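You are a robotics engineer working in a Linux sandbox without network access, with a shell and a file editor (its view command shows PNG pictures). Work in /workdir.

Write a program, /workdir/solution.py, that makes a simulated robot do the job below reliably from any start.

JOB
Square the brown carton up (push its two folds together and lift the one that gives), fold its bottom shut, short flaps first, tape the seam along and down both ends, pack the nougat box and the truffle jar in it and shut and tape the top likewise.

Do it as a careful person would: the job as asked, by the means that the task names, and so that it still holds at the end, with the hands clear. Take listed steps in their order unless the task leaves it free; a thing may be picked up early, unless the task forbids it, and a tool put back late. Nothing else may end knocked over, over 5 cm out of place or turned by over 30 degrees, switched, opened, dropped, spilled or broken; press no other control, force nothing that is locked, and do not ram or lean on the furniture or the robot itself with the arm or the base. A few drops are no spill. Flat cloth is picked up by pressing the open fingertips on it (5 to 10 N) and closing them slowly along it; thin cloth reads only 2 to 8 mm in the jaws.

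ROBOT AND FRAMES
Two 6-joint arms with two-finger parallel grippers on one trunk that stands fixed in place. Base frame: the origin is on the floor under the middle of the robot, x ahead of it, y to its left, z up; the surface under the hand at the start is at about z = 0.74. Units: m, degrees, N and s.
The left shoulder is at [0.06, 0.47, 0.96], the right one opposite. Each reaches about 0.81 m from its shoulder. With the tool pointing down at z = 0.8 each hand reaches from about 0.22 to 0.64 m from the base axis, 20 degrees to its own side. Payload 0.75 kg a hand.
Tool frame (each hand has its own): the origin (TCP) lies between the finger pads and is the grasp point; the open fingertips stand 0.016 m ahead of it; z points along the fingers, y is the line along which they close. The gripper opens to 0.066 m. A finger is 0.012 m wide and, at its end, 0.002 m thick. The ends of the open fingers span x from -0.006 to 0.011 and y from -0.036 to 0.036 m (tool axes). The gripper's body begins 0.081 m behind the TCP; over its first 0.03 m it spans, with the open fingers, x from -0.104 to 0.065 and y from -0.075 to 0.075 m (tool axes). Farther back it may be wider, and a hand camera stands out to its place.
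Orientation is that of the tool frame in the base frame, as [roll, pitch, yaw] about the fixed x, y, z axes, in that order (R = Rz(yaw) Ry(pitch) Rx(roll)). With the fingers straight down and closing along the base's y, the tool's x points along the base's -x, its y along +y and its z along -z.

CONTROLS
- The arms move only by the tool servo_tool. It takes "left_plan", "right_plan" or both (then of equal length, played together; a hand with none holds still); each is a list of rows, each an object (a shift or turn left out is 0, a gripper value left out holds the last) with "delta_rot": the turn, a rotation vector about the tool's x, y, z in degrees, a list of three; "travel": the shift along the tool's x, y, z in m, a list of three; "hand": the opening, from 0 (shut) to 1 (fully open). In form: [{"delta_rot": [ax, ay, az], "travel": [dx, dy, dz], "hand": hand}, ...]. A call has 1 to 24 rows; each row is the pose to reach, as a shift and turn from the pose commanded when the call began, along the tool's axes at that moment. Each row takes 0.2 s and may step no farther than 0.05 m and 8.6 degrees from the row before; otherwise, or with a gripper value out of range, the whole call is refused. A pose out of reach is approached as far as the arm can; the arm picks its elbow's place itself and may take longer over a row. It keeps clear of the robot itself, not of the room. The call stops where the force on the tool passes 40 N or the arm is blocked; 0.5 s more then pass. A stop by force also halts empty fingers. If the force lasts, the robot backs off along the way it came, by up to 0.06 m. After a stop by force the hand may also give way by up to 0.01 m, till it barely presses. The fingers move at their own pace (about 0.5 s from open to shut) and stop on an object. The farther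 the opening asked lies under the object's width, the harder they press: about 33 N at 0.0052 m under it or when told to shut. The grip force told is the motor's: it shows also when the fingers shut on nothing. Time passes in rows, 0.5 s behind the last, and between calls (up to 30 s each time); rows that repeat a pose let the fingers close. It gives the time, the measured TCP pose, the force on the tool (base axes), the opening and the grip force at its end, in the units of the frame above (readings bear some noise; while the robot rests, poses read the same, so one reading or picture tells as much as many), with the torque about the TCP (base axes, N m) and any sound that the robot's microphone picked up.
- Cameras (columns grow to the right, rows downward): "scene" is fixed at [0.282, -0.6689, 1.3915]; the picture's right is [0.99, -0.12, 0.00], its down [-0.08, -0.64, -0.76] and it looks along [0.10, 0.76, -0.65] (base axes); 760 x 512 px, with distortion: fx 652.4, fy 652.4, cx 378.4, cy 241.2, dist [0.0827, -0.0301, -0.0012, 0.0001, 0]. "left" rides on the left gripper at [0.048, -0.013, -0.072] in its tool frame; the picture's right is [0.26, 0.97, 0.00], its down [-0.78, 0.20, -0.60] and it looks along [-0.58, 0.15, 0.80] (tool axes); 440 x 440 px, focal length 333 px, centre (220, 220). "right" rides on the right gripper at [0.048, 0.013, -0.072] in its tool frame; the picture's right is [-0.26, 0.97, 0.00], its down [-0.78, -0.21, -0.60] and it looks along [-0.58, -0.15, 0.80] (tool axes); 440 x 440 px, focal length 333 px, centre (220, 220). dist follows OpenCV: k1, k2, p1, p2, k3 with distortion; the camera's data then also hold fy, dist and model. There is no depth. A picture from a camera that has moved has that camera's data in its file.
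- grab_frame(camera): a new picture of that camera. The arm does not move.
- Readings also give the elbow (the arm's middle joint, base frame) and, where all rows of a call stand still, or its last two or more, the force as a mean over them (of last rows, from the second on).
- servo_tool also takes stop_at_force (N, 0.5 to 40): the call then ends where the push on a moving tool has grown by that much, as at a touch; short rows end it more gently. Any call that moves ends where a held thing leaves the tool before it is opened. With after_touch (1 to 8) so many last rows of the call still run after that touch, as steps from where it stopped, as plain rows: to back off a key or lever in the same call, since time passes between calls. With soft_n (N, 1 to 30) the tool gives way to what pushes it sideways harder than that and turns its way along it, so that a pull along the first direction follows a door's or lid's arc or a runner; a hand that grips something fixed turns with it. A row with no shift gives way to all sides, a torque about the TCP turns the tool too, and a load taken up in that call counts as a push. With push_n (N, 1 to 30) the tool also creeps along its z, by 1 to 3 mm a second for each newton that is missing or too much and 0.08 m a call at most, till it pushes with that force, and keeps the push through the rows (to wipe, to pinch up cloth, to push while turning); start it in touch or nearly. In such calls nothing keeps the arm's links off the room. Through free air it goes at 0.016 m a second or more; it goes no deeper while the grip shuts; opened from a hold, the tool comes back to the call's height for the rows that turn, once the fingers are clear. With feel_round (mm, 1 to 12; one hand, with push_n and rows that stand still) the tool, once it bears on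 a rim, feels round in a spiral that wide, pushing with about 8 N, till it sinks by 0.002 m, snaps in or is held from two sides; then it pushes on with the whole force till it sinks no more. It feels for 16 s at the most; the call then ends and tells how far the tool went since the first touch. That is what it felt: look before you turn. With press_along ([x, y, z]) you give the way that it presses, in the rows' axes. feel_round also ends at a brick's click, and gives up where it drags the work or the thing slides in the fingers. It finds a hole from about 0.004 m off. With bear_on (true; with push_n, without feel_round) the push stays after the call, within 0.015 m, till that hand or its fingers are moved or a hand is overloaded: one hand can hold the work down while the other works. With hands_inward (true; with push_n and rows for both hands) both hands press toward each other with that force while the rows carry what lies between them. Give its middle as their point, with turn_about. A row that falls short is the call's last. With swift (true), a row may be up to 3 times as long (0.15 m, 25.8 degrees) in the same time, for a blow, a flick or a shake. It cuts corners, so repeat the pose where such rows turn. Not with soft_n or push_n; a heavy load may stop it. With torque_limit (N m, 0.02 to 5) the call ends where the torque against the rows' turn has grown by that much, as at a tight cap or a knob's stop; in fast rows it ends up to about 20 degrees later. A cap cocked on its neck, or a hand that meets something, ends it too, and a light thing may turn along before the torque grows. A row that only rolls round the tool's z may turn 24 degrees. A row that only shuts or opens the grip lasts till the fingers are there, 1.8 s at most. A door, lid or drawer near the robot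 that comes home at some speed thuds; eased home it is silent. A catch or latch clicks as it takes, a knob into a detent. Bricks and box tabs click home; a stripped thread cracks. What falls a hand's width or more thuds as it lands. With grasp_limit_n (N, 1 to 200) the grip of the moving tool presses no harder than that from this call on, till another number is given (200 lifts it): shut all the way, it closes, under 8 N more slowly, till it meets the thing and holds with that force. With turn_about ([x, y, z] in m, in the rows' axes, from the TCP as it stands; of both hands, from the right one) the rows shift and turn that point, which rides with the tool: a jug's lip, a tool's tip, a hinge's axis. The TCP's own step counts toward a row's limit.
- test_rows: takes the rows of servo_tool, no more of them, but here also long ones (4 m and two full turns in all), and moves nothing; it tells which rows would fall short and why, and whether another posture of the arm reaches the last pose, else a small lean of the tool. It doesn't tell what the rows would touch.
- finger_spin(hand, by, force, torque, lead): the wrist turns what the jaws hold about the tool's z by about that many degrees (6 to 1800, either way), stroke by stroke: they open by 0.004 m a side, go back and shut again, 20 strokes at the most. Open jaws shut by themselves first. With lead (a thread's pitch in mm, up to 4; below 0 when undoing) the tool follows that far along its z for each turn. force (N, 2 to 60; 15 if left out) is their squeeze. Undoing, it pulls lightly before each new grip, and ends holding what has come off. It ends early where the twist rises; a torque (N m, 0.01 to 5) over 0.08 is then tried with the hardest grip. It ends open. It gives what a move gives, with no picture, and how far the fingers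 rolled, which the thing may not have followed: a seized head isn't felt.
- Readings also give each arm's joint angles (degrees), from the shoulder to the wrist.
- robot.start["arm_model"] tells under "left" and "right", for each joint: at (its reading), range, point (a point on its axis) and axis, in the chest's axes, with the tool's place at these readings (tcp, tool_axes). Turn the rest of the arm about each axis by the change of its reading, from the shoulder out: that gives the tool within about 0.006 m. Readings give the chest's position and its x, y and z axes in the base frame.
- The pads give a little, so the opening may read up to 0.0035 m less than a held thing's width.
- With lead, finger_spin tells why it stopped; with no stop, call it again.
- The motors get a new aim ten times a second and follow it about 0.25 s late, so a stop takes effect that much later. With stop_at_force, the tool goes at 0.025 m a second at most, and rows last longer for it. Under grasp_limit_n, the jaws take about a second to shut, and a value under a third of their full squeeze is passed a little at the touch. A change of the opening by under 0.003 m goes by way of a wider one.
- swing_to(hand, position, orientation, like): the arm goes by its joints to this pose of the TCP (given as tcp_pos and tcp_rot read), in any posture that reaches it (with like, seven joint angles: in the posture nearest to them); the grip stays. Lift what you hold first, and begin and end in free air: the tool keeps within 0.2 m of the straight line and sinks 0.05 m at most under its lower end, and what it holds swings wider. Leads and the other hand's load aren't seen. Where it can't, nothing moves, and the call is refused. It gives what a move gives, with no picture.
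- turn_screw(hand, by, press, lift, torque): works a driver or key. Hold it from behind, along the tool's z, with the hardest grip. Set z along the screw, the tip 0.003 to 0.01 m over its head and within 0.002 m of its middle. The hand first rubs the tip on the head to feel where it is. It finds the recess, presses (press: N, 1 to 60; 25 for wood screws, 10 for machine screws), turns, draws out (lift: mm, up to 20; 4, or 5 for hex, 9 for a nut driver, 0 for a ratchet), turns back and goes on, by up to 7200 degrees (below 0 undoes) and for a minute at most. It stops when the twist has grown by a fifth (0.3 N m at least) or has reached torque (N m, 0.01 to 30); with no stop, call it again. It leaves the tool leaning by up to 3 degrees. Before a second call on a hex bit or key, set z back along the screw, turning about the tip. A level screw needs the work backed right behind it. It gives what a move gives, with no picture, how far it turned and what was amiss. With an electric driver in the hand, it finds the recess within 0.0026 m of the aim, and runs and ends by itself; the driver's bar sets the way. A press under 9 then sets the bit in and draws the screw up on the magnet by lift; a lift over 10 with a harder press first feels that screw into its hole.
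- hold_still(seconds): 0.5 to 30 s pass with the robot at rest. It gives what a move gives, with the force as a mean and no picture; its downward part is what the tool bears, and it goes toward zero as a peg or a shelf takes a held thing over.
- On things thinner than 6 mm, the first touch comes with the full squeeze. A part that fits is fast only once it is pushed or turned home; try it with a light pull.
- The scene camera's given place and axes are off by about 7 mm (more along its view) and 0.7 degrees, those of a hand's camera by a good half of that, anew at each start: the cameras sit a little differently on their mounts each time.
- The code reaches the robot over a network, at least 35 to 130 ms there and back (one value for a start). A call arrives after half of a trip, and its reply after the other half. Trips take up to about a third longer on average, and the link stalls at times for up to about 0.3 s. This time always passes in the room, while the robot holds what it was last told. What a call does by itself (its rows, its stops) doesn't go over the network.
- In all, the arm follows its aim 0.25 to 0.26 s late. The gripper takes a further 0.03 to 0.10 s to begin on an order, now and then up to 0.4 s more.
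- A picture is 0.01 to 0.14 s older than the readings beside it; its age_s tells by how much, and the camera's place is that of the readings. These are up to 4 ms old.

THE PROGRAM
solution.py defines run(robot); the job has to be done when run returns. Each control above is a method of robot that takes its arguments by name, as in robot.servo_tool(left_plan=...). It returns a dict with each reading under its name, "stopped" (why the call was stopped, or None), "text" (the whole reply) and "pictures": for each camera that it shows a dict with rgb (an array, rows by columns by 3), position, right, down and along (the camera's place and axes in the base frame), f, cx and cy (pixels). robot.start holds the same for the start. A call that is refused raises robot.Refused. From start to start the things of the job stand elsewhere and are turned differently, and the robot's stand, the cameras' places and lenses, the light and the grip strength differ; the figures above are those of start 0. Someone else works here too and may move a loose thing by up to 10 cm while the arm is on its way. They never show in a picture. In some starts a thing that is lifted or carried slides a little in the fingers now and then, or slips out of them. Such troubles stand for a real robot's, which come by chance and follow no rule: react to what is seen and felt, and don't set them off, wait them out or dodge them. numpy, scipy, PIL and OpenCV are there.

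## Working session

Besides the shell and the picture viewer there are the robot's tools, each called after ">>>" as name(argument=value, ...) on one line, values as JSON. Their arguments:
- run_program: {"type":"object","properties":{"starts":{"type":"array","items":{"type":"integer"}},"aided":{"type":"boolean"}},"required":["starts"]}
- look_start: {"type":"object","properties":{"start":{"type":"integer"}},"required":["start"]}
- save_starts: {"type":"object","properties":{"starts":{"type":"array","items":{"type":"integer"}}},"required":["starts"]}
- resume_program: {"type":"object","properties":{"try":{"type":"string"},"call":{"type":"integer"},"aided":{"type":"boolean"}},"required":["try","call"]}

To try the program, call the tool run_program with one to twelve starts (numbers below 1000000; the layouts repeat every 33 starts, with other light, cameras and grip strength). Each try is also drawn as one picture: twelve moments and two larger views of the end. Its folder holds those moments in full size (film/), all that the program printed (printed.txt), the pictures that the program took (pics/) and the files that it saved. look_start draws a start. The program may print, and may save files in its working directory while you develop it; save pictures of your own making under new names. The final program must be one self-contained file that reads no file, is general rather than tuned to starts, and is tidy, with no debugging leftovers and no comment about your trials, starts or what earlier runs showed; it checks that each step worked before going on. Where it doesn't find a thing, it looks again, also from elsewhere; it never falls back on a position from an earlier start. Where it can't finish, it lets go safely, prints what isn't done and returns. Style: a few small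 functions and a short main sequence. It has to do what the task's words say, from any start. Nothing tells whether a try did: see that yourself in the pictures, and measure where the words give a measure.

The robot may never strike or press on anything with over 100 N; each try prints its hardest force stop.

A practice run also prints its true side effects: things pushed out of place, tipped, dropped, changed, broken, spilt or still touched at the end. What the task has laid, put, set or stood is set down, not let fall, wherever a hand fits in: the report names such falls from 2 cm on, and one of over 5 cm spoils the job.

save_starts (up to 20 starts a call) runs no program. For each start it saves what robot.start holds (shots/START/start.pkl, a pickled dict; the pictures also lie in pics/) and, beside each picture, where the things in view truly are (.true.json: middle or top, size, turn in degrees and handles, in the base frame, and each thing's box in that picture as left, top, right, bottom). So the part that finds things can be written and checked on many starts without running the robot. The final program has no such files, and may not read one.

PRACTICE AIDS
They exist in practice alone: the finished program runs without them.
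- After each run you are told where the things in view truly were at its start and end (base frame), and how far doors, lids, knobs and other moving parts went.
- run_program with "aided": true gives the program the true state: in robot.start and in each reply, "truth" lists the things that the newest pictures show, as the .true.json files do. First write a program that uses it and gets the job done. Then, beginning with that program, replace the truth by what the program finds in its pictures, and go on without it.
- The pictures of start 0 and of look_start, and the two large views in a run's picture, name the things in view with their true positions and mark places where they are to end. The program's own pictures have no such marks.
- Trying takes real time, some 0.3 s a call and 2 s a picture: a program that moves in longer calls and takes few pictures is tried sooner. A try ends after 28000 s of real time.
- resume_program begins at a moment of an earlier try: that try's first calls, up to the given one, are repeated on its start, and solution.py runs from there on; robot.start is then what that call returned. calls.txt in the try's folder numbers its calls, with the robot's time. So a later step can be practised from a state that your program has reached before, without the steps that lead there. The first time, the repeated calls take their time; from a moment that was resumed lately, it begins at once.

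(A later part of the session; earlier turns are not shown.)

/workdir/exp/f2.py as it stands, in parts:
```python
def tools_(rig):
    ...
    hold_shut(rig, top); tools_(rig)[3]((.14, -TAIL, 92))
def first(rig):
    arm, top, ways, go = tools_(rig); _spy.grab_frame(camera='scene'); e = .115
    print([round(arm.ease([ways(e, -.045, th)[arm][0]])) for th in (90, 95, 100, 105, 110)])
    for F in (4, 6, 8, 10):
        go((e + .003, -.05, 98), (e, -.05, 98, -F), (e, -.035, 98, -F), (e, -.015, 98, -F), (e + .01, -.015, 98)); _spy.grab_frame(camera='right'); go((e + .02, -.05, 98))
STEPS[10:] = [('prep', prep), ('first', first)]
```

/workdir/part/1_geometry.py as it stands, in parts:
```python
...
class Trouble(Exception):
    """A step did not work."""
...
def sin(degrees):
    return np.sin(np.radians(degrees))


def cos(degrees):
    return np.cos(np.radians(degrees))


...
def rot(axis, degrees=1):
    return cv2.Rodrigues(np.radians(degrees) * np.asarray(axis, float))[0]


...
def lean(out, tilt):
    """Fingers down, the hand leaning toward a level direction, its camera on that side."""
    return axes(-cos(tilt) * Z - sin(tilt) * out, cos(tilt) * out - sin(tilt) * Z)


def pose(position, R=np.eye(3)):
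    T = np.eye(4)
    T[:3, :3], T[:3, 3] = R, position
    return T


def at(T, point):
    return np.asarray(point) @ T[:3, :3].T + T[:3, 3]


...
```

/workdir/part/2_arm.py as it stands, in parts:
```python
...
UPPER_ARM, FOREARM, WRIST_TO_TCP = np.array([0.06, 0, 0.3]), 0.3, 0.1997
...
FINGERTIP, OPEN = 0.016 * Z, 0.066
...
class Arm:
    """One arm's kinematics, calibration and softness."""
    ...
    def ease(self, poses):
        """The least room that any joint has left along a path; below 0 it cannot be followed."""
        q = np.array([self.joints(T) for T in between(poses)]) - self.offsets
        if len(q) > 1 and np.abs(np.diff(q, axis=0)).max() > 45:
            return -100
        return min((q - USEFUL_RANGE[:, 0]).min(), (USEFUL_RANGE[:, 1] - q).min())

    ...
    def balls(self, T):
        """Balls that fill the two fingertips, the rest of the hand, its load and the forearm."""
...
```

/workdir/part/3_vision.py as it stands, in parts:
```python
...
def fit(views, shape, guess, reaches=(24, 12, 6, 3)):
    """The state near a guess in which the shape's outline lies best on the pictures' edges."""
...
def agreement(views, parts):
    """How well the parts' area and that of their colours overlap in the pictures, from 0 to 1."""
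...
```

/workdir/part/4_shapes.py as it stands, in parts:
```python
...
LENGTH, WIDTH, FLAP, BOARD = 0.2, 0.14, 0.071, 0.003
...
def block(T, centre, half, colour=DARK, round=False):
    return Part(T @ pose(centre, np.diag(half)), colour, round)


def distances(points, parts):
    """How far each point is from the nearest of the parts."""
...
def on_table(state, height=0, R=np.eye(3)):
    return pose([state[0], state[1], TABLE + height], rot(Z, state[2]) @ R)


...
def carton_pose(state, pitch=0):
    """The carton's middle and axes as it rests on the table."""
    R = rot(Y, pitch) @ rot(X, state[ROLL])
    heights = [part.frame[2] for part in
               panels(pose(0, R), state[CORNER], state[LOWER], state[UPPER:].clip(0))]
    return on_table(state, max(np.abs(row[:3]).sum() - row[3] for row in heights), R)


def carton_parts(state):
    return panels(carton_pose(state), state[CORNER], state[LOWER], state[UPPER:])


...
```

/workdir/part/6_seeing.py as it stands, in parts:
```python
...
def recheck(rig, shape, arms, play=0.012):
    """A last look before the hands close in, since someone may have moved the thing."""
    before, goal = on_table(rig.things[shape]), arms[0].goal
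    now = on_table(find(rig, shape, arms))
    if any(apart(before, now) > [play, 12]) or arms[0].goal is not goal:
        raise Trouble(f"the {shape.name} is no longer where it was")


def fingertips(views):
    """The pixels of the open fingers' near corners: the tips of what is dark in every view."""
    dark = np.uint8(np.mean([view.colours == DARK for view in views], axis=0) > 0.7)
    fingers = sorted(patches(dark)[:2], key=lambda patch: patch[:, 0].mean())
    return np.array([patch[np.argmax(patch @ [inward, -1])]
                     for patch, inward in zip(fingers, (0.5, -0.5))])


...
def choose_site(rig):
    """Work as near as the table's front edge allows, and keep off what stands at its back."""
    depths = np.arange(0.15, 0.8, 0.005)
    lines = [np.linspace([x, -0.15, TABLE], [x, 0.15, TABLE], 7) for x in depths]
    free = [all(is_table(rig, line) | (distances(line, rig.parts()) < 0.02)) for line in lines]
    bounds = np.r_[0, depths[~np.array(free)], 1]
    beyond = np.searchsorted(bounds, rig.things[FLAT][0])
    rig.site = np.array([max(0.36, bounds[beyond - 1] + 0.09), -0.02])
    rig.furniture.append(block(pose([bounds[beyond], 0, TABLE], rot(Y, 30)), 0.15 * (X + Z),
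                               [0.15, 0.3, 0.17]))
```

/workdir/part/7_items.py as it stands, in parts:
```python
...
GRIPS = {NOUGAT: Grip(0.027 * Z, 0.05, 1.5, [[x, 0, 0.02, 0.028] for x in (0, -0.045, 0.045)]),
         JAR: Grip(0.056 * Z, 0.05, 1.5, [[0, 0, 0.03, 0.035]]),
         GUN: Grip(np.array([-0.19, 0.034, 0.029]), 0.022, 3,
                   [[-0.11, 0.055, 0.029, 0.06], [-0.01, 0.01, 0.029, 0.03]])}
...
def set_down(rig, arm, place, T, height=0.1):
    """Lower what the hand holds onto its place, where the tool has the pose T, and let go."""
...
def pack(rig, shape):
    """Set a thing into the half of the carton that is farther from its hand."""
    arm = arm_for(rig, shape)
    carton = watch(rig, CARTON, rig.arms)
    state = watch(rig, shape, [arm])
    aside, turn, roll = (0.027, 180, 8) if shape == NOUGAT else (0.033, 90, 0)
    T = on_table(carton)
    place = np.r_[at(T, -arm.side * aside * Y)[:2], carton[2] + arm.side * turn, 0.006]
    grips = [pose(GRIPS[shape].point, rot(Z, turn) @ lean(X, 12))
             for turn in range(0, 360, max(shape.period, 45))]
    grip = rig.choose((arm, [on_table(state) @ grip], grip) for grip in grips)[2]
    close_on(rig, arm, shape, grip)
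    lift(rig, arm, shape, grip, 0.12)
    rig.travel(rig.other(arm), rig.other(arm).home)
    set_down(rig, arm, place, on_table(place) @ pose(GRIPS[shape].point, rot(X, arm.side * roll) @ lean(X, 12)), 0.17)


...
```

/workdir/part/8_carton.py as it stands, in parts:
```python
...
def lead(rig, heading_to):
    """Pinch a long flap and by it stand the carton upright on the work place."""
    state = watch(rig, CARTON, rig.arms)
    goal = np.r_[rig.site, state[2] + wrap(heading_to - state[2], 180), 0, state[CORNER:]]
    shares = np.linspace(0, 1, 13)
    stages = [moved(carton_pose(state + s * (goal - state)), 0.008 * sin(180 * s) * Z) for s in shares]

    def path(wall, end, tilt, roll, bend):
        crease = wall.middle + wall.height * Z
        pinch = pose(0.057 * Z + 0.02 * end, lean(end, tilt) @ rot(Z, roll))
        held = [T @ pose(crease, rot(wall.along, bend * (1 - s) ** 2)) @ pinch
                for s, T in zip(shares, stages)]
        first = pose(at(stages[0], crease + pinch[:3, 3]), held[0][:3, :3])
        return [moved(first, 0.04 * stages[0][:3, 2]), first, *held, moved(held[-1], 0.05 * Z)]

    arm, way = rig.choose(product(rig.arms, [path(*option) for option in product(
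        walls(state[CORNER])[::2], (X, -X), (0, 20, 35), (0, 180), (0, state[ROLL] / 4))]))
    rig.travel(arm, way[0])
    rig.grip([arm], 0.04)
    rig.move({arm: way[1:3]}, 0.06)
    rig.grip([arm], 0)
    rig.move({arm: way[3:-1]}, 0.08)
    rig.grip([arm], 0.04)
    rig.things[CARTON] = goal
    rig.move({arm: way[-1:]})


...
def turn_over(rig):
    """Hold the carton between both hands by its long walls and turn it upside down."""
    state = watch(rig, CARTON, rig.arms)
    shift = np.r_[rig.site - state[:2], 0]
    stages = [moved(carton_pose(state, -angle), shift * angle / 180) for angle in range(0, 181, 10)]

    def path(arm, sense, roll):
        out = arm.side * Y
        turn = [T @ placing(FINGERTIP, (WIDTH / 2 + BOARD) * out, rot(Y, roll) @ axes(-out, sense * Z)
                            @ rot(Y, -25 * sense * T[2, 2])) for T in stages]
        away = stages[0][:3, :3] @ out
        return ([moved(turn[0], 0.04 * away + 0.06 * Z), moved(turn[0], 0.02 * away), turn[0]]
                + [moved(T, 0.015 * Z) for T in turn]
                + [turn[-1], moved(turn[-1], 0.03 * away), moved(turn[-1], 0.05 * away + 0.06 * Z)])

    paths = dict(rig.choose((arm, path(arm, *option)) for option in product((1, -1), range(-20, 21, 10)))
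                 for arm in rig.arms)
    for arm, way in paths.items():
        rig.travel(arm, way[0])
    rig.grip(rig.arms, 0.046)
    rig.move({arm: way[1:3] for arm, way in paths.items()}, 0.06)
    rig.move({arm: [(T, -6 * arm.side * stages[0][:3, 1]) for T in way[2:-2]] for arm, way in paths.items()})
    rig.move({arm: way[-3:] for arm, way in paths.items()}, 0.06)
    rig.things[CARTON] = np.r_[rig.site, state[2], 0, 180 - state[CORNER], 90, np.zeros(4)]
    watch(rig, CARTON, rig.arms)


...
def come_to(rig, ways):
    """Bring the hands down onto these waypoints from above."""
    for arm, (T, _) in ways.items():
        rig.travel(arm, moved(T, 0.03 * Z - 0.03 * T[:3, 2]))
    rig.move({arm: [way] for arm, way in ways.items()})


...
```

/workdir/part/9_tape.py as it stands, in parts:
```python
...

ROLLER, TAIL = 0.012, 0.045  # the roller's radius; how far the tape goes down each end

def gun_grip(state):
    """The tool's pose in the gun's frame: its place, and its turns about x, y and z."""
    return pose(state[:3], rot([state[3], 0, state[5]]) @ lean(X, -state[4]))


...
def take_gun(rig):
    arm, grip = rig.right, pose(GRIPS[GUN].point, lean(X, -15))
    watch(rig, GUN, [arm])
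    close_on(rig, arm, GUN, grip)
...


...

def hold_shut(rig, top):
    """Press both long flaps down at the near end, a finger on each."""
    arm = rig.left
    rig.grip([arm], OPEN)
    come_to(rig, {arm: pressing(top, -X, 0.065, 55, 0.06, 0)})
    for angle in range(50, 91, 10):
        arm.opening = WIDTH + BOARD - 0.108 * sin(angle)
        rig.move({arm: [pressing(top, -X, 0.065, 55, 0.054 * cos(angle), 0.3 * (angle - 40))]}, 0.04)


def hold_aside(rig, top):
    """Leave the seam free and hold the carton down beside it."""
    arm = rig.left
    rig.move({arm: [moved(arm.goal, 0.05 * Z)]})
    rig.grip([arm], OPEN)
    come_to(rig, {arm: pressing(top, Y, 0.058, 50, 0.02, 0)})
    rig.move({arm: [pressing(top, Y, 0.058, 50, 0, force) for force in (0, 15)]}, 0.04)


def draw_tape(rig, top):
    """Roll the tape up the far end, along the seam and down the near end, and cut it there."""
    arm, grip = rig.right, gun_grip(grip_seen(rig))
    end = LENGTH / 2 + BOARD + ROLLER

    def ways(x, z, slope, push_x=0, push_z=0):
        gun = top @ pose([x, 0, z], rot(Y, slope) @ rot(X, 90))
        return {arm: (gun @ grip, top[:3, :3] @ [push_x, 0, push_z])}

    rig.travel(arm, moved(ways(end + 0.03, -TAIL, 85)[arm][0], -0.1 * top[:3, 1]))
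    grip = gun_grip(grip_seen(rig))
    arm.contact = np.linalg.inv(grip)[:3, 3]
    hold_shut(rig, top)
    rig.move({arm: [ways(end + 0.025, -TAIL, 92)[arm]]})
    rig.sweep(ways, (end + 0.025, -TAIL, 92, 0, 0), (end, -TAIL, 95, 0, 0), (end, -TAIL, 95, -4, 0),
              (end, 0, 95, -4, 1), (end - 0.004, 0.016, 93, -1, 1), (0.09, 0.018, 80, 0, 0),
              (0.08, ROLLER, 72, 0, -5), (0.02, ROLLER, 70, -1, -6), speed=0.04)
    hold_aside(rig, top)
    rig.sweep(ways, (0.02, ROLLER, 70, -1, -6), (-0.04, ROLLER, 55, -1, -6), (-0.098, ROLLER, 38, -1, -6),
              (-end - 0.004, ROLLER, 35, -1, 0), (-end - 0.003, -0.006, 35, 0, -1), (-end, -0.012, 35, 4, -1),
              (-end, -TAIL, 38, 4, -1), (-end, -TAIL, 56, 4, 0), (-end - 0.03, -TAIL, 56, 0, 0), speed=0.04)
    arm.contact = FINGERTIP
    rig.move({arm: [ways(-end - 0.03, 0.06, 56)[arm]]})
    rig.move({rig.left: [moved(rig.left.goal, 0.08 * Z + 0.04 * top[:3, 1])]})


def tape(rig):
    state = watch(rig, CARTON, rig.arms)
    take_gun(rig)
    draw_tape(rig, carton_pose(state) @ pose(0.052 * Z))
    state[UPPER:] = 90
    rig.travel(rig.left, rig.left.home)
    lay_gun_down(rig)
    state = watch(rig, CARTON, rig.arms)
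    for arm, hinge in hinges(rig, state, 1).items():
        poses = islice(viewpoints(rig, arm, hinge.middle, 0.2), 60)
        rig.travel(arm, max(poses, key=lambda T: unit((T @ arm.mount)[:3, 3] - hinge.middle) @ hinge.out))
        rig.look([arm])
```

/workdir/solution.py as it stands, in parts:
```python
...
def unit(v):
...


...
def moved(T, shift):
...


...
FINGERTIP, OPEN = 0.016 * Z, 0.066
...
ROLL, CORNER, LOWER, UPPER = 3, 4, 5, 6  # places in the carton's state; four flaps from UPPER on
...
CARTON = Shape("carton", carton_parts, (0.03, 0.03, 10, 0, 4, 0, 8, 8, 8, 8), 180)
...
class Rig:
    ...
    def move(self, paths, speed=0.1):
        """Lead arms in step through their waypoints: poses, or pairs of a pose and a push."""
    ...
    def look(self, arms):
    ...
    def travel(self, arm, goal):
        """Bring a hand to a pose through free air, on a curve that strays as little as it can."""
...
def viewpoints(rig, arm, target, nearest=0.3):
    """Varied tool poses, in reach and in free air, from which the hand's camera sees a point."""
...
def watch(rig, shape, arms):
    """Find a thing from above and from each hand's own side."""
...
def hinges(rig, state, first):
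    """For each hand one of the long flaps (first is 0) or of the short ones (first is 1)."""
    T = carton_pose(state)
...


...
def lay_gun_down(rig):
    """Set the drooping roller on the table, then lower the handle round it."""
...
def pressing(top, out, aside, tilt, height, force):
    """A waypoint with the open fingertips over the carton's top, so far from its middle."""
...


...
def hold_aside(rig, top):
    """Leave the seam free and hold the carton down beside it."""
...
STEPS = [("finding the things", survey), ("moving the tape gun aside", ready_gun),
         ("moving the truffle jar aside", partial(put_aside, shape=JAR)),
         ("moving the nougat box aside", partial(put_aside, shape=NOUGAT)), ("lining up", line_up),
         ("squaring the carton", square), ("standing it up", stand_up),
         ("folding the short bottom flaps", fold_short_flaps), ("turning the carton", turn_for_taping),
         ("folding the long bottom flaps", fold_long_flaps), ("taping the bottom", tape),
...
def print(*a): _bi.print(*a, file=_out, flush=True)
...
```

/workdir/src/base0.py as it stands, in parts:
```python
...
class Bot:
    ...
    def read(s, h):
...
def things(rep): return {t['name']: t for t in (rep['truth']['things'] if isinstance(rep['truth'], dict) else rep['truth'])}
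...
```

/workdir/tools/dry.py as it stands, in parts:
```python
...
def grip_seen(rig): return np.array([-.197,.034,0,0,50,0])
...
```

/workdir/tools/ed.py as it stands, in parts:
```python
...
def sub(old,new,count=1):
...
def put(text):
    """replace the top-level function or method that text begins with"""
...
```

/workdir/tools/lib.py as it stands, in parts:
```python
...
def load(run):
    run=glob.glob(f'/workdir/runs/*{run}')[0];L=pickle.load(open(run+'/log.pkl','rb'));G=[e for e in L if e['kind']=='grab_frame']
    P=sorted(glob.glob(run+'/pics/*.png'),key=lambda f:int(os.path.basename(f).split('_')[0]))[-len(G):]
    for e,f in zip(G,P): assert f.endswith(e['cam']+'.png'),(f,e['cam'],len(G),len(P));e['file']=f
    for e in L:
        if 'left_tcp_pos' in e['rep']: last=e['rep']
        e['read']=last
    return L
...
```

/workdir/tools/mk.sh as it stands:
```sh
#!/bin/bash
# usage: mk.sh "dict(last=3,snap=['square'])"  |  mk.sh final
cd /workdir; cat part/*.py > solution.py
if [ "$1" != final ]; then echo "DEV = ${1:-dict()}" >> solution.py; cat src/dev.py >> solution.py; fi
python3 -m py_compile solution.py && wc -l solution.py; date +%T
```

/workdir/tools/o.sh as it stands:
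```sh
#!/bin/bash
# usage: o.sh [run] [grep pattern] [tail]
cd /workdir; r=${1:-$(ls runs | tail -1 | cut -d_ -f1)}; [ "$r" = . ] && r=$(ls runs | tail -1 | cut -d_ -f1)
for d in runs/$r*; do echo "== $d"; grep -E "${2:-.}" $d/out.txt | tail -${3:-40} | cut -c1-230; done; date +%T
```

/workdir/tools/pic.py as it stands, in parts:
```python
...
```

```bash
cd /workdir && python - <<'E'
import re
s=open('exp/f2.py').read()
s=s[:s.index('def first')]+'''def first(rig):
    arm, top, ways, go = tools_(rig); _spy.grab_frame(camera='scene'); e = .115
    rig.move({rig.left: [pressing(top, -X, 0.05, 55, 0, 15), pressing(top, -X, 0.05, 55, 0, 20)]}, .04)
    go((e + .003, -.045, 100), (e, -.045, 100, -7.5), (e, -.008, 100, -7.5), (e, -.006, 98, 0), (e, .014, 92), (.096, .015, 80), (.094, .012, 76, 0, -6), (.03, .012, 70, -1, -6))
    _spy.grab_frame(camera='scene'); hold_aside(rig, top)
    go((-.04, .012, 55, -1, -6), (-.09, .012, 40, -1, -6), (-.1, .013, 38), (-e - .003, .012, 35), (-e - .002, -.01, 35), (-e, -.012, 35, 6), (-e, -.03, 35, 6, -1), (-e, -.05, 36, 6, -1), (-e, -.05, 44, 6), (-e, -.05, 50, 5), (-e, -.05, 56, 4), (-e - .03, -.05, 56))
    arm.contact = FINGERTIP
    rig.move({arm: [ways(-e - 0.03, 0.06, 56)[arm]]})
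    rig.move({rig.left: [moved(rig.left.goal, 0.08 * Z + 0.04 * top[:3, 1])]})
    state = rig.things[CARTON]; state[UPPER:] = 90
    rig.travel(rig.left, rig.left.home)
    lay_gun_down(rig)
    state = watch(rig, CARTON, rig.arms)
    for arm, hinge in hinges(rig, state, 1).items():
        poses = islice(viewpoints(rig, arm, hinge.middle, 0.2), 60)
        rig.travel(arm, max(poses, key=lambda T: unit((T @ arm.mount)[:3, 3] - hinge.middle) @ hinge.out))
        rig.look([arm]); print('pic', _spy.n)
STEPS[10:] = [('prep', prep), ('first', first)]
'''
open('exp/f2.py','w').write(s)
E
tools/mk.sh "dict(tries=1)" && cat exp/f2.py >> solution.py; python - <<'E'
import pickle,glob
for r in sorted(glob.glob('/workdir/runs/05[012]*')):
    L=pickle.load(open(r+'/log.pkl','rb'));print(r[-12:],[max(e['rep'].get(h+'_gripper_force',0) for e in L) for h in ('left','right')])
E
```

```text
1424 solution.py
15:43:48
/050_start24 [0.3, 0.3]
s/050_start5 [33.1, 33.5]
/051_start13 [0.2, 33.4]
/051_start26 [0.2, 0.3]
/051_start31 [33.6, 33.4]
/052_start13 [33.7, 33.3]
/052_start26 [27.4, 27.3]
/052_start31 [33.4, 33.3]
```

>>> resume_program(try="runs/056_start26", call=391, aided=true)

```text
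start 26: the program ran to its end; ended at 868 s after 57 calls; force stops 0; side effects: none; picture: runs/057_start26/film.png
truly, at the start (base frame, m): brown carton middle [0.455, 0.02, 0.742], turned -90.0 degrees; nougat box middle [0.508, 0.251, 0.757], turned -147.0 degrees; brown carton inside top [0.41, 0.02, 0.813], turned -90.0 degrees; truffle jar middle [0.363, -0.264, 0.776], turned -54.0 degrees; brown carton back bottom flap middle [0.369, -0.12, 0.751], turned to 0.0 degrees (shut 90.0, open 0.0); brown carton left bottom flap middle [0.373, 0.05, 0.748], turned to 0.0 degrees (shut 90.0, open 0.0); brown carton front bottom flap middle [0.369, 0.02, 0.742], turned to 0.0 degrees (shut 90.0, open 0.0); brown carton left wall middle [0.455, 0.05, 0.748], turned to 2.0 degrees (shut 90.0, open 0.0); brown carton back wall middle [0.455, -0.12, 0.751], turned to 178.0 degrees (shut 90.0, open 0.0); brown carton right wall middle [0.455, -0.15, 0.744], turned to 2.0 degrees (shut 90.0, open 0.0); brown carton left top flap middle [0.537, 0.05, 0.748], turned to 0.0 degrees (shut 90.0, open 0.0); brown carton back top flap middle [0.541, -0.12, 0.751], turned to 0.0 degrees (shut 90.0, open 0.0); brown carton right top flap middle [0.537, -0.15, 0.744], turned to -0.0 degrees (shut 90.0, open 0.0); brown carton front top flap middle [0.541, 0.02, 0.742], turned to 0.0 degrees (shut 90.0, open 0.0); red tape gun middle [0.489, -0.416, 0.769], turned 10.0 degrees
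truly, at the end (base frame, m): brown carton middle [0.347, -0.085, 0.861], turned -23.0 degrees; nougat box middle [0.514, 0.39, 0.757], turned 0.0 degrees; brown carton inside top [0.374, -0.019, 0.906], turned -23.0 degrees; brown carton left bottom flap middle [0.313, 0.007, 0.908], turned to 90.0 degrees (shut 90.0, open 0.0); brown carton left wall middle [0.28, 0.02, 0.861], turned to 89.8 degrees (shut 90.0, open 0.0); brown carton front bottom flap middle [0.361, -0.052, 0.912], turned to 90.3 degrees (shut 90.0, open 0.0); brown carton back bottom flap middle [0.388, 0.015, 0.912], turned to 90.3 degrees (shut 90.0, open 0.0); brown carton right bottom flap middle [0.436, -0.044, 0.908], turned to 90.0 degrees (shut 90.0, open 0.0); brown carton right wall middle [0.469, -0.058, 0.861], turned to 89.8 degrees (shut 90.0, open 0.0); brown carton left top flap middle [0.28, 0.02, 0.779], turned to 0.0 degrees (shut 90.0, open 0.0); brown carton back wall middle [0.402, 0.048, 0.861], turned to 90.2 degrees (shut 90.0, open 0.0); brown carton right top flap middle [0.469, -0.058, 0.779], turned to -0.0 degrees (shut 90.0, open 0.0); brown carton front top flap middle [0.347, -0.084, 0.775], turned to 1.1 degrees (shut 90.0, open 0.0); brown carton back top flap middle [0.402, 0.048, 0.775], turned to 0.2 degrees (shut 90.0, open 0.0); leaflet middle [0.824, -0.05, 0.873], turned -90.0 degrees
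truly, parts that move: brown carton back bottom flap turns from 90 (shut) to 0 (open) degrees: 0 at the start, 0 to 90.4 on the way, 90.3 at the end; brown carton left bottom flap turns from 90 (shut) to 0 (open) degrees: 0 at the start, 0 to 90.2 on the way, 90 at the end; brown carton front bottom flap turns from 90 (shut) to 0 (open) degrees: 0 at the start, 0 to 90.4 on the way, 90.3 at the end; brown carton left wall turns from 90 (shut) to 0 (open) degrees: 2 at the start, 2 to 89.9 on the way, 89.8 at the end; brown carton back wall turns from 90 (shut) to 0 (open) degrees: 178 at the start, 90.1 to 178 on the way, 90.2 at the end; brown carton right wall turns from 90 (shut) to 0 (open) degrees: 2 at the start, 2 to 89.9 on the way, 89.8 at the end; brown carton left top flap turns from 90 (shut) to 0 (open) degrees: 0 at the start, 0 to 0 on the way, 0 at the end; brown carton back top flap turns from 90 (shut) to 0 (open) degrees: 0 at the start, 0 to 0.2 on the way, 0.2 at the end
```

```bash
cd /workdir && tools/o.sh; head -3 runs/056_start26/calls.txt | cut -c1-150; tail -2 runs/056_start26/calls.txt | cut -c1-150
```

```text
== runs/057_start26
resume /workdir/runs/056_start26/key11.pkl 0.0006000000000000449
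#394 [118 -45] (100,) at [119 0 -46] th100 F [-13 -15 -11] [375 -19 861] 
#395 [115 -45] (100, -7.5) at [97 4 -46] th101 F [19 18 0] [374 -19 861] rip
#396 [115 -8] (100, -7.5) at [97 4 -8] th101 F [-7 -16 -12] [374 -19 861] rip
#397 [115 -6] (98, 0) at [116 -2 -9] th98 F [17 21 4] [374 -19 861] 
#398 [115 14] (92,) at [113 0 9] th93 F [3 7 -5] [374 -19 861] 
#399 [96 15] (80,) at [98 0 14] th80 F [8 17 4] [374 -19 861] 
#400 [94 12] (76, 0, -6) at [109 -6 6] th75 F [8 14 5] [374 -19 861] rip
#401 [30 12] (70, -1, -6) at [28 2 11] th70 F [2 11 5] [374 -19 861] rip
#409 [-40 12] (55, -1, -6) at [-43 -3 7] th55 F [4 -9 -3] [374 -18 861] rip, rip
#410 [-90 12] (40, -1, -6) at [-97 -3 3] th41 F [6 -11 -3] [374 -18 861] rip, rip
#411 [-100 13] (38,) at [-101 0 14] th38 F [7 -11 -7] [374 -18 861] 
#412 [-118 12] (35,) at [-120 -1 10] th36 F [9 -12 -7] [374 -18 861] 
#413 [-117 -10] (35,) at [-120 0 -13] th36 F [-1 1 1] [374 -18 861] 
#414 [-115 -12] (35, 6) at [-106 -1 -11] th35 F [-12 10 -2] [374 -18 861] rip
#415 [-115 -30] (35, 6, -1) at [-106 -1 -28] th35 F [-7 1 2] [375 -18 861] rip
#416 [-115 -50] (36, 6, -1) at [-106 -1 -48] th35 F [-6 0 1] [375 -19 861] 
#417 [-115 -50] (44, 6) at [-104 -1 -52] th43 F [-12 13 -5] [375 -19 861] snap
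#418 [-115 -50] (50, 5) at [-105 0 -47] th49 F [-9 9 -4] [375 -19 861] 
#419 [-115 -50] (56, 4) at [-109 0 -47] th55 F [-9 9 -4] [375 -19 861] 
#420 [-145 -50] (56,) at [-148 0 -51] th56 F [6 -12 -6] [375 -19 861] 
#438 carton [372 -19] [-23 0 90 0 89 91 93 90] s=0.99 (0s) | C[375 -19 861] h-22 up0 a90 B[90 90 90 90] T[1 0 0 0]
#438 carton [372 -19] [-23 0 90 0 89 91 96 90] s=0.99 (0s) | C[375 -19 861] h-22 up0 a90 B[90 90 90 90] T[1 0 0 0]
pic 442
pic 446
DONE 11 first call=447 t=867 C[375 -19 861] h-22 up0 a90 B[90 90 90 90] T[1 0 0 0]
END 448 C[375 -19 861] h-22 up0 a90 B[90 90 90 90] T[1 0 0 0]
15:47:07
1 0.8 s swing_to
2 1.6 s swing_to
3 4.7 s servo_tool
421 773.8 s hold_still
422 773.9 s grab_frame
```

```bash
cd /workdir && OMP_NUM_THREADS=1 python tools/pic.py 2 1.4 057_start26:442,446
```

```text
Traceback (most recent call last):
  File "/workdir/tools/pic.py", line 7, in <module>
    r,ns=a.split(':');L=load(r)
                        ~~~~^^^
  File "<string>", line 14, in load
UnboundLocalError: cannot access local variable 'last' where it is not associated with a value
```

View /workdir/view/a.jpg

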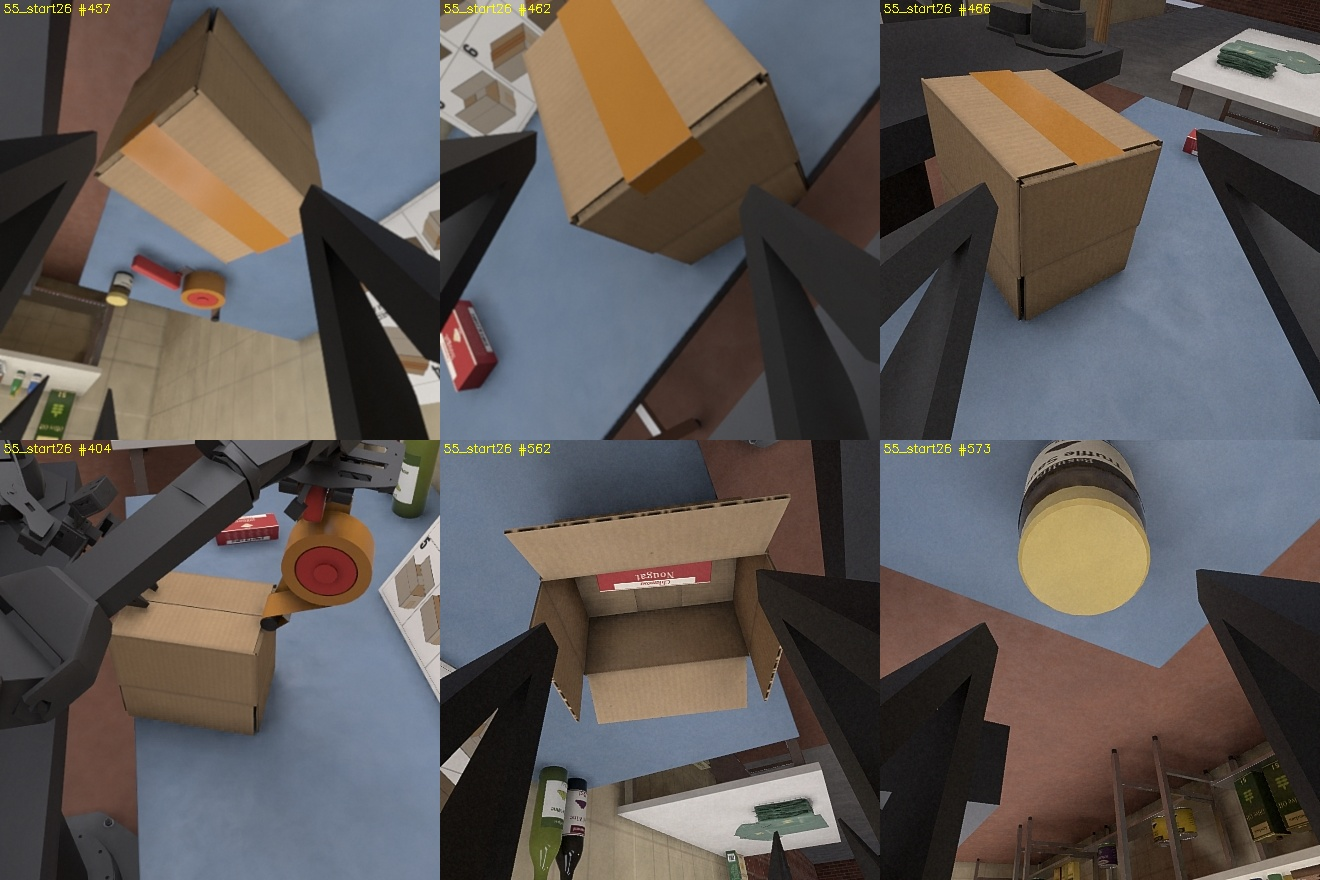

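```bash
cd /workdir && sed -i 's/^    for e in L:$/    last=None\n    for e in L:/' tools/lib.py && OMP_NUM_THREADS=1 python tools/pic.py 2 1.4 057_start26:442,446
```

```text
(no output)
```

View /workdir/view/a.jpg

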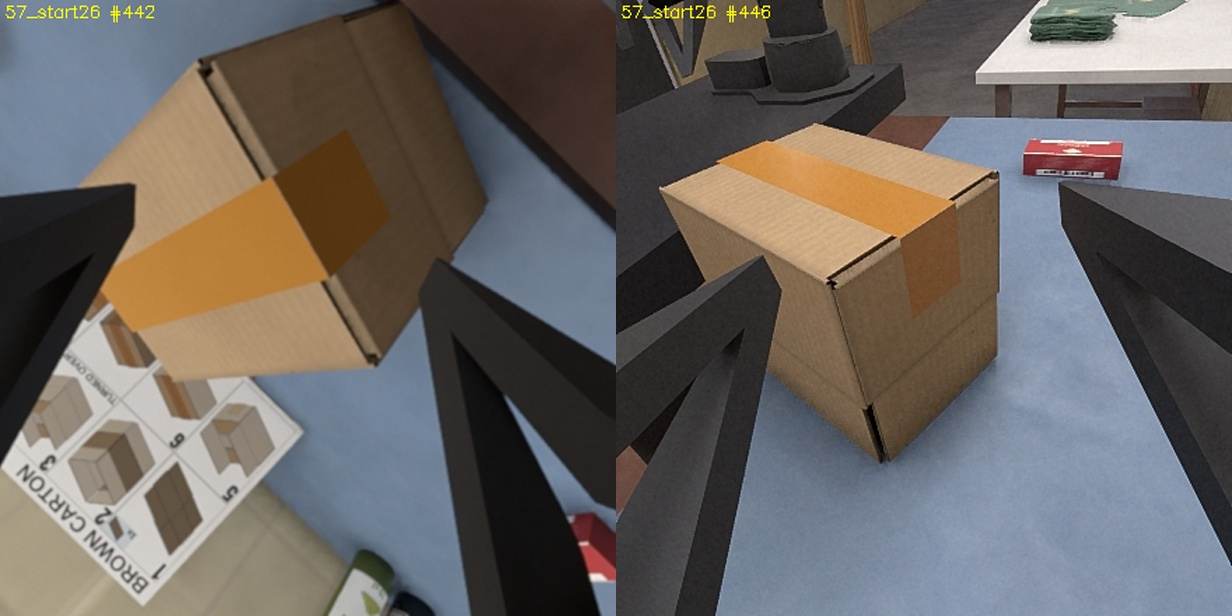

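```bash
cd /workdir && python - <<'E'
exec(open('tools/ed.py').read())
sub('ROLLER, TAIL = 0.012, 0.045','ROLLER, TAIL = 0.012, 0.047')
put('''
def hold_shut(rig, top):
    """Press both long flaps down near one end, a finger on each."""
    arm = rig.left
    rig.grip([arm], OPEN)
    come_to(rig, {arm: pressing(top, -X, 0.05, 55, 0.06, 0)})
    for angle in range(50, 91, 10):
        arm.opening = WIDTH + BOARD - 0.108 * sin(angle)
        rig.move({arm: [pressing(top, -X, 0.05, 55, 0.054 * cos(angle), 0.3 * (angle - 40))]}, 0.04)
    rig.move({arm: [(arm.goal, -20 * Z)]})
''')
put('''
def hold_aside(rig, top):
    """Leave the seam free and hold the carton down beside it."""
    arm = rig.left
    rig.move({arm: [arm.goal, moved(arm.goal, 0.05 * Z)]})
    rig.grip([arm], OPEN)
    rig.travel(arm, pressing(top, Y, 0.08, 50, 0.07, 0)[0])
    rig.move({arm: [pressing(top, Y, 0.058, 50, *stage) for stage in ((0.02, 0), (0, 0), (0, 20))]}, 0.05)
''')
put('''
def draw_tape(rig, top):
    """Roll the tape up the far end, along the seam and down the near end, and cut it there."""
    arm, grip = rig.right, gun_grip(grip_seen(rig))
    end = LENGTH / 2 + BOARD + ROLLER

    def way(x, z, slope, push_x=0, push_z=0):
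        return top @ pose([x, 0, z], rot(Y, slope) @ rot(X, 90)) @ grip, top[:3, :3] @ [push_x, 0, push_z]

    def roll(*stages):
        rig.move({arm: [way(*stage) for stage in stages]}, 0.04)

    rig.travel(arm, moved(way(end + 0.03, -TAIL, 85)[0], -0.1 * top[:3, 1]))
    grip = gun_grip(grip_seen(rig))
    arm.contact = np.linalg.inv(grip)[:3, 3]
    hold_shut(rig, top)
    rig.heard = ""
    for force in (7.5, 9, 11):
        if "rip" not in rig.heard:
            roll((end + 0.025, -TAIL, 92), (end + 0.003, -TAIL, 99), (end, -TAIL, 99, -force),
                 (end, -0.009, 99, -force), (end, -0.006, 98))
    roll((end, 0.014, 92), (0.087, 0.015, 80), (0.084, ROLLER, 76, -1, -6), (0.03, ROLLER, 70, -1, -6))
    hold_aside(rig, top)
    roll((-0.04, ROLLER, 55, -1, -6), (-0.088, ROLLER, 40, -1, -6), (-0.1, 0.013, 38),
         (-end - 0.003, ROLLER, 35), (-end - 0.002, -0.01, 35), (-end, -0.013, 35, 6.5),
         (-end, -TAIL, 35, 6.5, -1), (-end, -TAIL, 46, 6), (-end, -TAIL, 56, 4), (-end - 0.03, -TAIL, 56))
    roll((-end - 0.03, 0.06, 56))
    arm.contact = FINGERTIP
    rig.move({rig.left: [rig.left.goal, moved(rig.left.goal, 0.08 * Z + 0.04 * top[:3, 1])]})


def shows_tape(view, points, across):
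    """At which of these points a strip is warmer in colour than the card on both sides of it."""
    rgb = cv2.blur(view.rgb, (5, 5)) + 4
    pixels = view.pixels(points + np.outer([-0.01, 0.01, -0.045, 0.045], across)[:, None])
    warmth = cv2.remap(np.log(rgb[..., 0] / rgb[..., 2]), np.float32(pixels), None, cv2.INTER_LINEAR)
    return warmth[:2].min(0) - warmth[2:].max(0) > 0.08


def check_tape(rig):
    """Look at the seam and at both ends."""
    state = watch(rig, CARTON, rig.arms)
    ends, across, covered = hinges(rig, state, 1), on_table(state)[:3, 1], False
    seam = np.linspace(*[hinge.middle + 0.005 * Z for hinge in ends.values()], 14)[1:-1]
    for arm, (_, edge, out) in ends.items():
        poses = islice(viewpoints(rig, arm, edge, 0.22), 60)
        rig.travel(arm, max(poses, key=lambda T: unit((T @ arm.mount)[:3, 3] - edge) @ out))
        view, = rig.look([arm])
        rig.travel(arm, arm.home)
        covered |= shows_tape(view, seam, across)
        if shows_tape(view, edge - np.outer([0.008, 0.016, 0.024], Z), across).mean() < 1:
            raise Trouble("the tape does not go down an end")
    if covered.mean() < 0.8:
        raise Trouble("the tape does not cover the seam")
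''')
put('''
def tape(rig):
    state = watch(rig, CARTON, rig.arms)
    take_gun(rig)
    draw_tape(rig, carton_pose(state) @ pose(0.052 * Z))
    rig.things[CARTON][UPPER:] = 90
    rig.travel(rig.left, rig.left.home)
    lay_gun_down(rig)
    check_tape(rig)
''')
sub('''    set_down(rig, arm, place, on_table(place) @ pose(GRIPS[shape].point, rot(X, arm.side * roll) @ lean(X, 12)), 0.17)''',
'''    grip = pose(GRIPS[shape].point, rot(X, arm.side * roll) @ lean(X, 12))
    set_down(rig, arm, place, on_table(place, 0.007 + 0.025 * sin(roll)) @ grip, 0.17)
    recheck(rig, shape, [arm], 0.02)''')
sub('''        rig.travel(arm, moved(T, 0.03 * Z - 0.03 * T[:3, 2]))
''','''        rig.travel(arm, moved(T, 0.03 * Z - 0.03 * T[:3, 2]))
    glance(rig, list(ways))
''')
sub('''    rig.travel(arm, way[0])
    rig.grip([arm], 0.04)''','''    rig.travel(arm, way[0])
    glance(rig, [arm])
    rig.grip([arm], 0.04)''')
sub('''    rig.grip(rig.arms, 0.046)''','''    glance(rig, rig.arms)
    rig.grip(rig.arms, 0.046)''')
sub('''def fingertips(views):''','''def glance(rig, arms):
    """The same for the opened carton, which fills much of the picture from near by."""
    views, before = rig.look(arms), rig.things[CARTON]
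    now = fit(views, CARTON._replace(spread=(0.03, 0.03, 10, *[0] * 7)), before)
    print("glance", np.round(1000 * (now - before)[:2]), round(now[2] - before[2], 1), round(agreement(views, carton_parts(before)), 2), round(agreement(views, carton_parts(now)), 2))


def fingertips(views):''')
E
cat > tools/s.sh <<'E'
#!/bin/bash
# usage: s.sh [run]: one-line summary for each start, with troubles
cd /workdir; r=${1:-$(ls runs | tail -1 | cut -d_ -f1)}
for d in runs/$r*; do echo "== ${d#runs/} $(grep DONE $d/out.txt | tail -1 | cut -c1-60 | sed 's/ C[[?].*//')"; grep -E "While|FAILED|CRASH|Error|Not done" $d/out.txt | cut -c1-200; done; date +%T
E
chmod +x tools/s.sh; tools/mk.sh "dict(tries=2)"; OMP_NUM_THREADS=1 timeout 300 python tools/dry.py 26 2>&1 | tail -8 | cut -c1-200
```

```text
1462 solution.py
15:52:45
         ~~~~^^^^^^^^^^^
  File "<string>", line 1060, in stand_up
  File "<string>", line 1049, in lead
  File "<string>", line 726, in glance
  File "<string>", line 370, in fit
  File "<string>", line 329, in match
  File "<string>", line 306, in outline
AttributeError: 'NoneType' object has no attribute 'camera'
```

```bash
cd /workdir && cat tools/dry.py
```

```text
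# kinematic dry run: dry.py start...
exec(open('/workdir/tools/lib.py').read())
import json,traceback
class Fake:
    class Refused(Exception): pass
    def __init__(s,st): s.start=st;s.rig=None;s.worst={};s.t=0
    def rep(s):
        if not s.rig: return s.start
        d={'stopped':None,'text':'','heard':'rip, rip, rip, snap'}
        for a in s.rig.arms:
            f=sys._getframe();g=a.opening
            while f:
                if f.f_code.co_name=='close_on' and g==0 and f.f_locals['arm'] is a: g=GRIPS[f.f_locals['shape']].width
                if f.f_code.co_name=='lead' and g==0: g=.002
                f=f.f_back
            if a.held and g==0: g=GRIPS[a.held[0]].width
            d.update({a.name+'_tcp_pos':a.goal[:3,3],a.name+'_tcp_rot':Rotation.from_matrix(a.goal[:3,:3]).as_euler('xyz',degrees=True),a.name+'_finger_gap':g,a.name+'_joint angles':0})
        return d
    def swing_to(s,**k): return s.rep()
    def hold_still(s,seconds): s.t+=seconds;return s.rep()
    def servo_tool(s,**k):
        for n,rows in k.items():
            P=[np.eye(4)]+[pose(r['travel'],rot(r['delta_rot'])) for r in rows];m=np.max([apart(a,b)/[.05,8.6] for a,b in zip(P,P[1:])])
            if m>.97: print('  ROW',where(),n,round(m,2))
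        s.t+=len(rows)*.2+.6;return s.rep()
def where():
    f=sys._getframe(2);st=[]
    while f and f.f_code.co_name not in('attempt','<module>'): st.append(f.f_code.co_name);f=f.f_back
    return '>'.join(x for x in st[::-1] if x not in('move','mv','sweep','send','tv'))
_mv=Rig.move;_tv=Rig.travel
def mv(s,paths,*a,**k):
    for arm,p in paths.items():
        P=[arm.goal]+[w[0] if isinstance(w,tuple) else w for w in p];e=arm.ease(P);key=(where(),arm.name[0])
        if e<LIM and 'travel' not in key[0]:
            q=np.array([arm.joints(T) for T in P]);j=np.minimum(q-USEFUL_RANGE[:,0],USEFUL_RANGE[:,1]-q).min(0).argmin()
            s.robot.worst[key]=min(s.robot.worst.get(key,(99,)),(round(e),f'q{j}'))
        B=np.vstack([arm.balls(T) for T in P]);d=(distances(B[:,:3],s.furniture[1:2])-B[:,3]).min()
        if d<.005: k2=(where(),arm.name[0]+' PLATE');s.robot.worst[k2]=min(s.robot.worst.get(k2,(99,)),(round(d*1000),'mm'))
    return _mv(s,paths,*a,**k)
Rig.move=mv;Rig.look=lambda s,arms:[None]*len(arms);LIM=float(os.environ.get('LIM',5))
def find(rig,shape,arms,*a,**k): return rig.things[shape]
def grip_seen(rig): return np.array([-.197,.034,0,0,50,0])
if os.path.exists('/workdir/tools/dry_extra.py'): exec(open('/workdir/tools/dry_extra.py').read())
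EDGE=dict(enumerate([.18,.21,.24,.1,.17,.22,.27,.28,.26,.27,.32,.21,.27,.23,.26,.27,.27,.21,.22,.33,.22,.21,.23,.31,.23,.25,.26,.27,.22,.18,.25,.18,.21]))
for i in map(int,sys.argv[1:]):
    st=pickle.load(open(f'/workdir/shots/{i}/start.pkl','rb'));T={}
    for f in glob.glob(f'/workdir/shots/{i}/pics/*.true.json'): T.update(_things({'truth':json.load(open(f))}))
    r=Fake(st);rig=Rig(r);r.rig=rig;C=true_carton(T)[0];j=T['truffle jar'];n=T['nougat box'];g=T.get('red tape gun',dict(centre=[.5,j['centre'][1]-.17,0],yaw=5))
    rig.things={FLAT:np.r_[C[:2,3],heading(C[:3,0]),0,0,0],JAR:np.r_[j['centre'][:2],np.zeros(len(JAR.spread)-2)],NOUGAT:np.r_[n['centre'][:2],n['yaw'],np.zeros(len(NOUGAT.spread)-3)],GUN:np.r_[(g['centre']+rot(Z,g['yaw'])@[.1425,-.0515,0])[:2],g['yaw']]}
    is_table=lambda rig,p:(p[:,0]>EDGE[i])&((p[:,0]<max(EDGE[i]+.34,C[0,3]+.14))|(np.abs(p[:,1])>.25))&(np.abs(p[:,1])<.62)
    rig.gun_home=rig.things[GUN];choose_site(rig)
    if 'SITE' in os.environ: rig.site=np.array(eval(os.environ['SITE']))
    for a in rig.arms: rig.travel(a,a.home)
    for name,step,*args in STEPS[1:]:
        try: step(rig,*args)
        except Trouble as e: print('  TROUBLE',name,e,[f'{f.name}:{f.lineno}' for f in traceback.extract_tb(e.__traceback__)][1:]);break
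    print(i,rig.site,'t=%d'%r.t,'; '.join(f'{k[0]} {k[1]} {v[0]} {v[1]}' for k,v in r.worst.items()))
```

```bash
cd /workdir && python - <<'E'
exec(open('tools/ed.py').read())
s=open('tools/dry.py').read()
s=s.replace("def grip_seen(rig)","def glance(*a): pass\ndef shows_tape(v,p,a): return np.ones(len(p),bool)\ndef grip_seen(rig)")
open('tools/dry.py','w').write(s)
sub("bounds[beyond - 1] + 0.09), -0.02])","bounds[beyond - 1] + 0.09), -0.035])")
E
export OMP_NUM_THREADS=1; (timeout 500 python tools/dry.py 26 19 10 24 > /tmp/d1 2>&1 &  timeout 500 python tools/dry.py 2 31 23 3 >/tmp/d2 2>&1; wait); cat /tmp/d1 /tmp/d2 | cut -c1-250
```

```text
26 [ 0.36  -0.035] t=960 stand_up>lead>travel r PLATE 1 mm; tape>draw_tape>roll r PLATE -1 mm
19 [ 0.415 -0.035] t=944 tape>draw_tape>roll r -7 q2; pack>set_down l -7 q2; pack>set_down>let_go l -7 q2
10 [ 0.405 -0.035] t=956 tape>draw_tape>roll r -7 q2; pack>set_down l -1 q2; pack>set_down>let_go l -1 q2
24 [ 0.36  -0.035] t=1000 line_up r 5 q1; line_up r PLATE -6 mm; stand_up>lead>travel r PLATE 1 mm; tape>draw_tape>roll r PLATE -1 mm
2 [ 0.36  -0.035] t=997 stand_up>lead>travel r PLATE 1 mm; tape>draw_tape>roll r PLATE -1 mm
31 [ 0.36  -0.035] t=1005 line_up>flank>travel l PLATE 0 mm; stand_up>lead>travel r PLATE 1 mm; tape>draw_tape>roll r PLATE -1 mm
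23 [ 0.395 -0.035] t=962 stand_up>lead>travel r PLATE 2 mm; tape>draw_tape>roll r 3 q2
3 [ 0.36  -0.035] t=969 stand_up>lead>travel r PLATE 1 mm; tape>draw_tape>roll r PLATE -1 mm
```

```bash
cd /workdir && export OMP_NUM_THREADS=1; for p in "0.415,-0.06 0.415,-0.08" "0.4,-0.03 0.39,-0.02" "0.405,-0.05 0.37,-0.02"; do for s in $p; do SITE="[$s]" timeout 500 python tools/dry.py 19 2>&1 | cut -c1-250 & done; wait; done
```

```text
  TROUBLE packing the nougat box the left hand finds no free way ['pack:940', 'set_down:866', 'travel:651']
19 [ 0.415 -0.06 ] t=598 tape>draw_tape>roll r -7 q2
  TROUBLE packing the nougat box the left hand finds no free way ['pack:940', 'set_down:866', 'travel:651']
19 [ 0.415 -0.08 ] t=601 tape>draw_tape>roll r 3 q2; turn_over l 5 q1; spread_flaps>come_to l -7 q2
19 [ 0.4  -0.03] t=941 stand_up>lead>travel r PLATE 4 mm; tape>draw_tape>roll r -7 q2
19 [ 0.39 -0.02] t=951 stand_up>lead>travel r PLATE 1 mm; tape>draw_tape>roll r -7 q2
19 [ 0.37 -0.02] t=977 stand_up>lead>travel r PLATE 1 mm
19 [ 0.405 -0.05 ] t=933 tape>draw_tape>roll r -7 q2; pack>set_down l -7 q2; pack>set_down>let_go l -7 q2
```

```bash
cd /workdir && OMP_NUM_THREADS=1 python - <<'E'
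exec(open('/workdir/tools/lib.py').read())
R=Arm('right',-1);L=Arm('left',1);g=gun_grip(np.array([-.197,.034,0,0,50,0]))
plate=[block(pose(0), [0, 0, 0.5], [0.195, 1, 0.335])]
def d(a,T): return np.linalg.norm(at(T,-WRIST_TO_TCP*Z)-a.shoulder)
for x,y in ((.415,-.02),(.415,-.05),(.36,-.02),(.36,-.04)):
  for h in (-15,-22,-28,-34,-40):
    o=''
    for z in (.913,.844):
        top=pose([x,y,z],rot(Z,h));W=lambda x,z,s:top@pose([x,0,z],rot(Y,s)@rot(X,90))@g
        P=[W(.118,-.047,99),W(.135,-.047,92),W(-.118,-.047,35),W(-.145,-.047,56)];B=np.vstack([R.balls(T) for T in P])
        o+=f" | far {d(R,P[0]):.3f} {d(R,P[1]):.3f} near ease {R.ease(P[2:]):.0f} plate {1000*(distances(B[:,:3],plate)-B[:,3]).min():.0f} hold {L.ease([pressing(top,-X,.05,55,0,0)[0]]):.0f} aside {d(L,pressing(top,Y,.058,50,0,0)[0]):.3f}"
    print(x,y,h,o,'flip %.3f'%np.linalg.norm(at(top,[0,.33,-.05])-L.shoulder))
E
```

```text
0.415 -0.02 -15  | far 0.638 0.624 near ease 42 plate 131 hold 41 aside 0.507 | far 0.614 0.599 near ease 35 plate 62 hold 34 aside 0.498 flip 0.501
0.415 -0.02 -22  | far 0.611 0.600 near ease 42 plate 131 hold 33 aside 0.532 | far 0.587 0.574 near ease 36 plate 62 hold 32 aside 0.524 flip 0.539
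0.415 -0.02 -28  | far 0.588 0.579 near ease 33 plate 131 hold 26 aside 0.554 | far 0.562 0.552 near ease 28 plate 62 hold 26 aside 0.546 flip 0.572
0.415 -0.02 -34  | far 0.565 0.558 near ease 23 plate 131 hold 19 aside 0.577 | far 0.538 0.530 near ease 19 plate 62 hold 20 aside 0.569 flip 0.605
0.415 -0.02 -40  | far 0.542 0.538 near ease -7 plate 132 hold 12 aside 0.599 | far 0.515 0.509 near ease 3 plate 63 hold 15 aside 0.592 flip 0.637
0.415 -0.05 -15  | far 0.625 0.611 near ease 41 plate 131 hold 37 aside 0.524 | far 0.602 0.586 near ease 33 plate 62 hold 30 aside 0.516 flip 0.512
0.415 -0.05 -22  | far 0.599 0.587 near ease 47 plate 131 hold 36 aside 0.549 | far 0.574 0.561 near ease 41 plate 62 hold 33 aside 0.541 flip 0.550
0.415 -0.05 -28  | far 0.576 0.566 near ease 39 plate 131 hold 28 aside 0.571 | far 0.550 0.539 near ease 34 plate 62 hold 27 aside 0.563 flip 0.583
0.415 -0.05 -34  | far 0.553 0.546 near ease 31 plate 131 hold 21 aside 0.593 | far 0.526 0.517 near ease 26 plate 62 hold 20 aside 0.586 flip 0.616
0.415 -0.05 -40  | far 0.531 0.525 near ease 19 plate 132 hold 14 aside 0.616 | far 0.503 0.496 near ease 17 plate 63 hold 15 aside 0.609 flip 0.649
0.36 -0.02 -15  | far 0.593 0.581 near ease 48 plate 131 hold 44 aside 0.463 | far 0.568 0.555 near ease 41 plate 62 hold 36 aside 0.454 flip 0.453
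0.36 -0.02 -22  | far 0.567 0.557 near ease 40 plate 131 hold 39 aside 0.488 | far 0.541 0.529 near ease 34 plate 62 hold 36 aside 0.479 flip 0.491
0.36 -0.02 -28  | far 0.544 0.537 near ease 31 plate 131 hold 32 aside 0.510 | far 0.517 0.507 near ease 27 plate 62 hold 31 aside 0.501 flip 0.523
0.36 -0.02 -34  | far 0.522 0.516 near ease 21 plate 131 hold 25 aside 0.532 | far 0.493 0.486 near ease 18 plate 62 hold 25 aside 0.524 flip 0.556
0.36 -0.02 -40  | far 0.500 0.497 near ease -7 plate 131 hold 18 aside 0.555 | far 0.470 0.466 near ease -7 plate 62 hold 20 aside 0.547 flip 0.588
0.36 -0.04 -15  | far 0.585 0.572 near ease 47 plate 131 hold 41 aside 0.476 | far 0.559 0.545 near ease 40 plate 62 hold 33 aside 0.466 flip 0.461
0.36 -0.04 -22  | far 0.558 0.548 near ease 44 plate 131 hold 40 aside 0.500 | far 0.532 0.519 near ease 38 plate 62 hold 36 aside 0.491 flip 0.499
0.36 -0.04 -28  | far 0.536 0.527 near ease 36 plate 131 hold 33 aside 0.522 | far 0.508 0.498 near ease 31 plate 62 hold 31 aside 0.513 flip 0.531
0.36 -0.04 -34  | far 0.513 0.507 near ease 27 plate 131 hold 26 aside 0.544 | far 0.484 0.476 near ease 23 plate 62 hold 26 aside 0.536 flip 0.564
0.36 -0.04 -40  | far 0.491 0.488 near ease 10 plate 131 hold 19 aside 0.567 | far 0.461 0.456 near ease 12 plate 62 hold 20 aside 0.559 flip 0.597
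```

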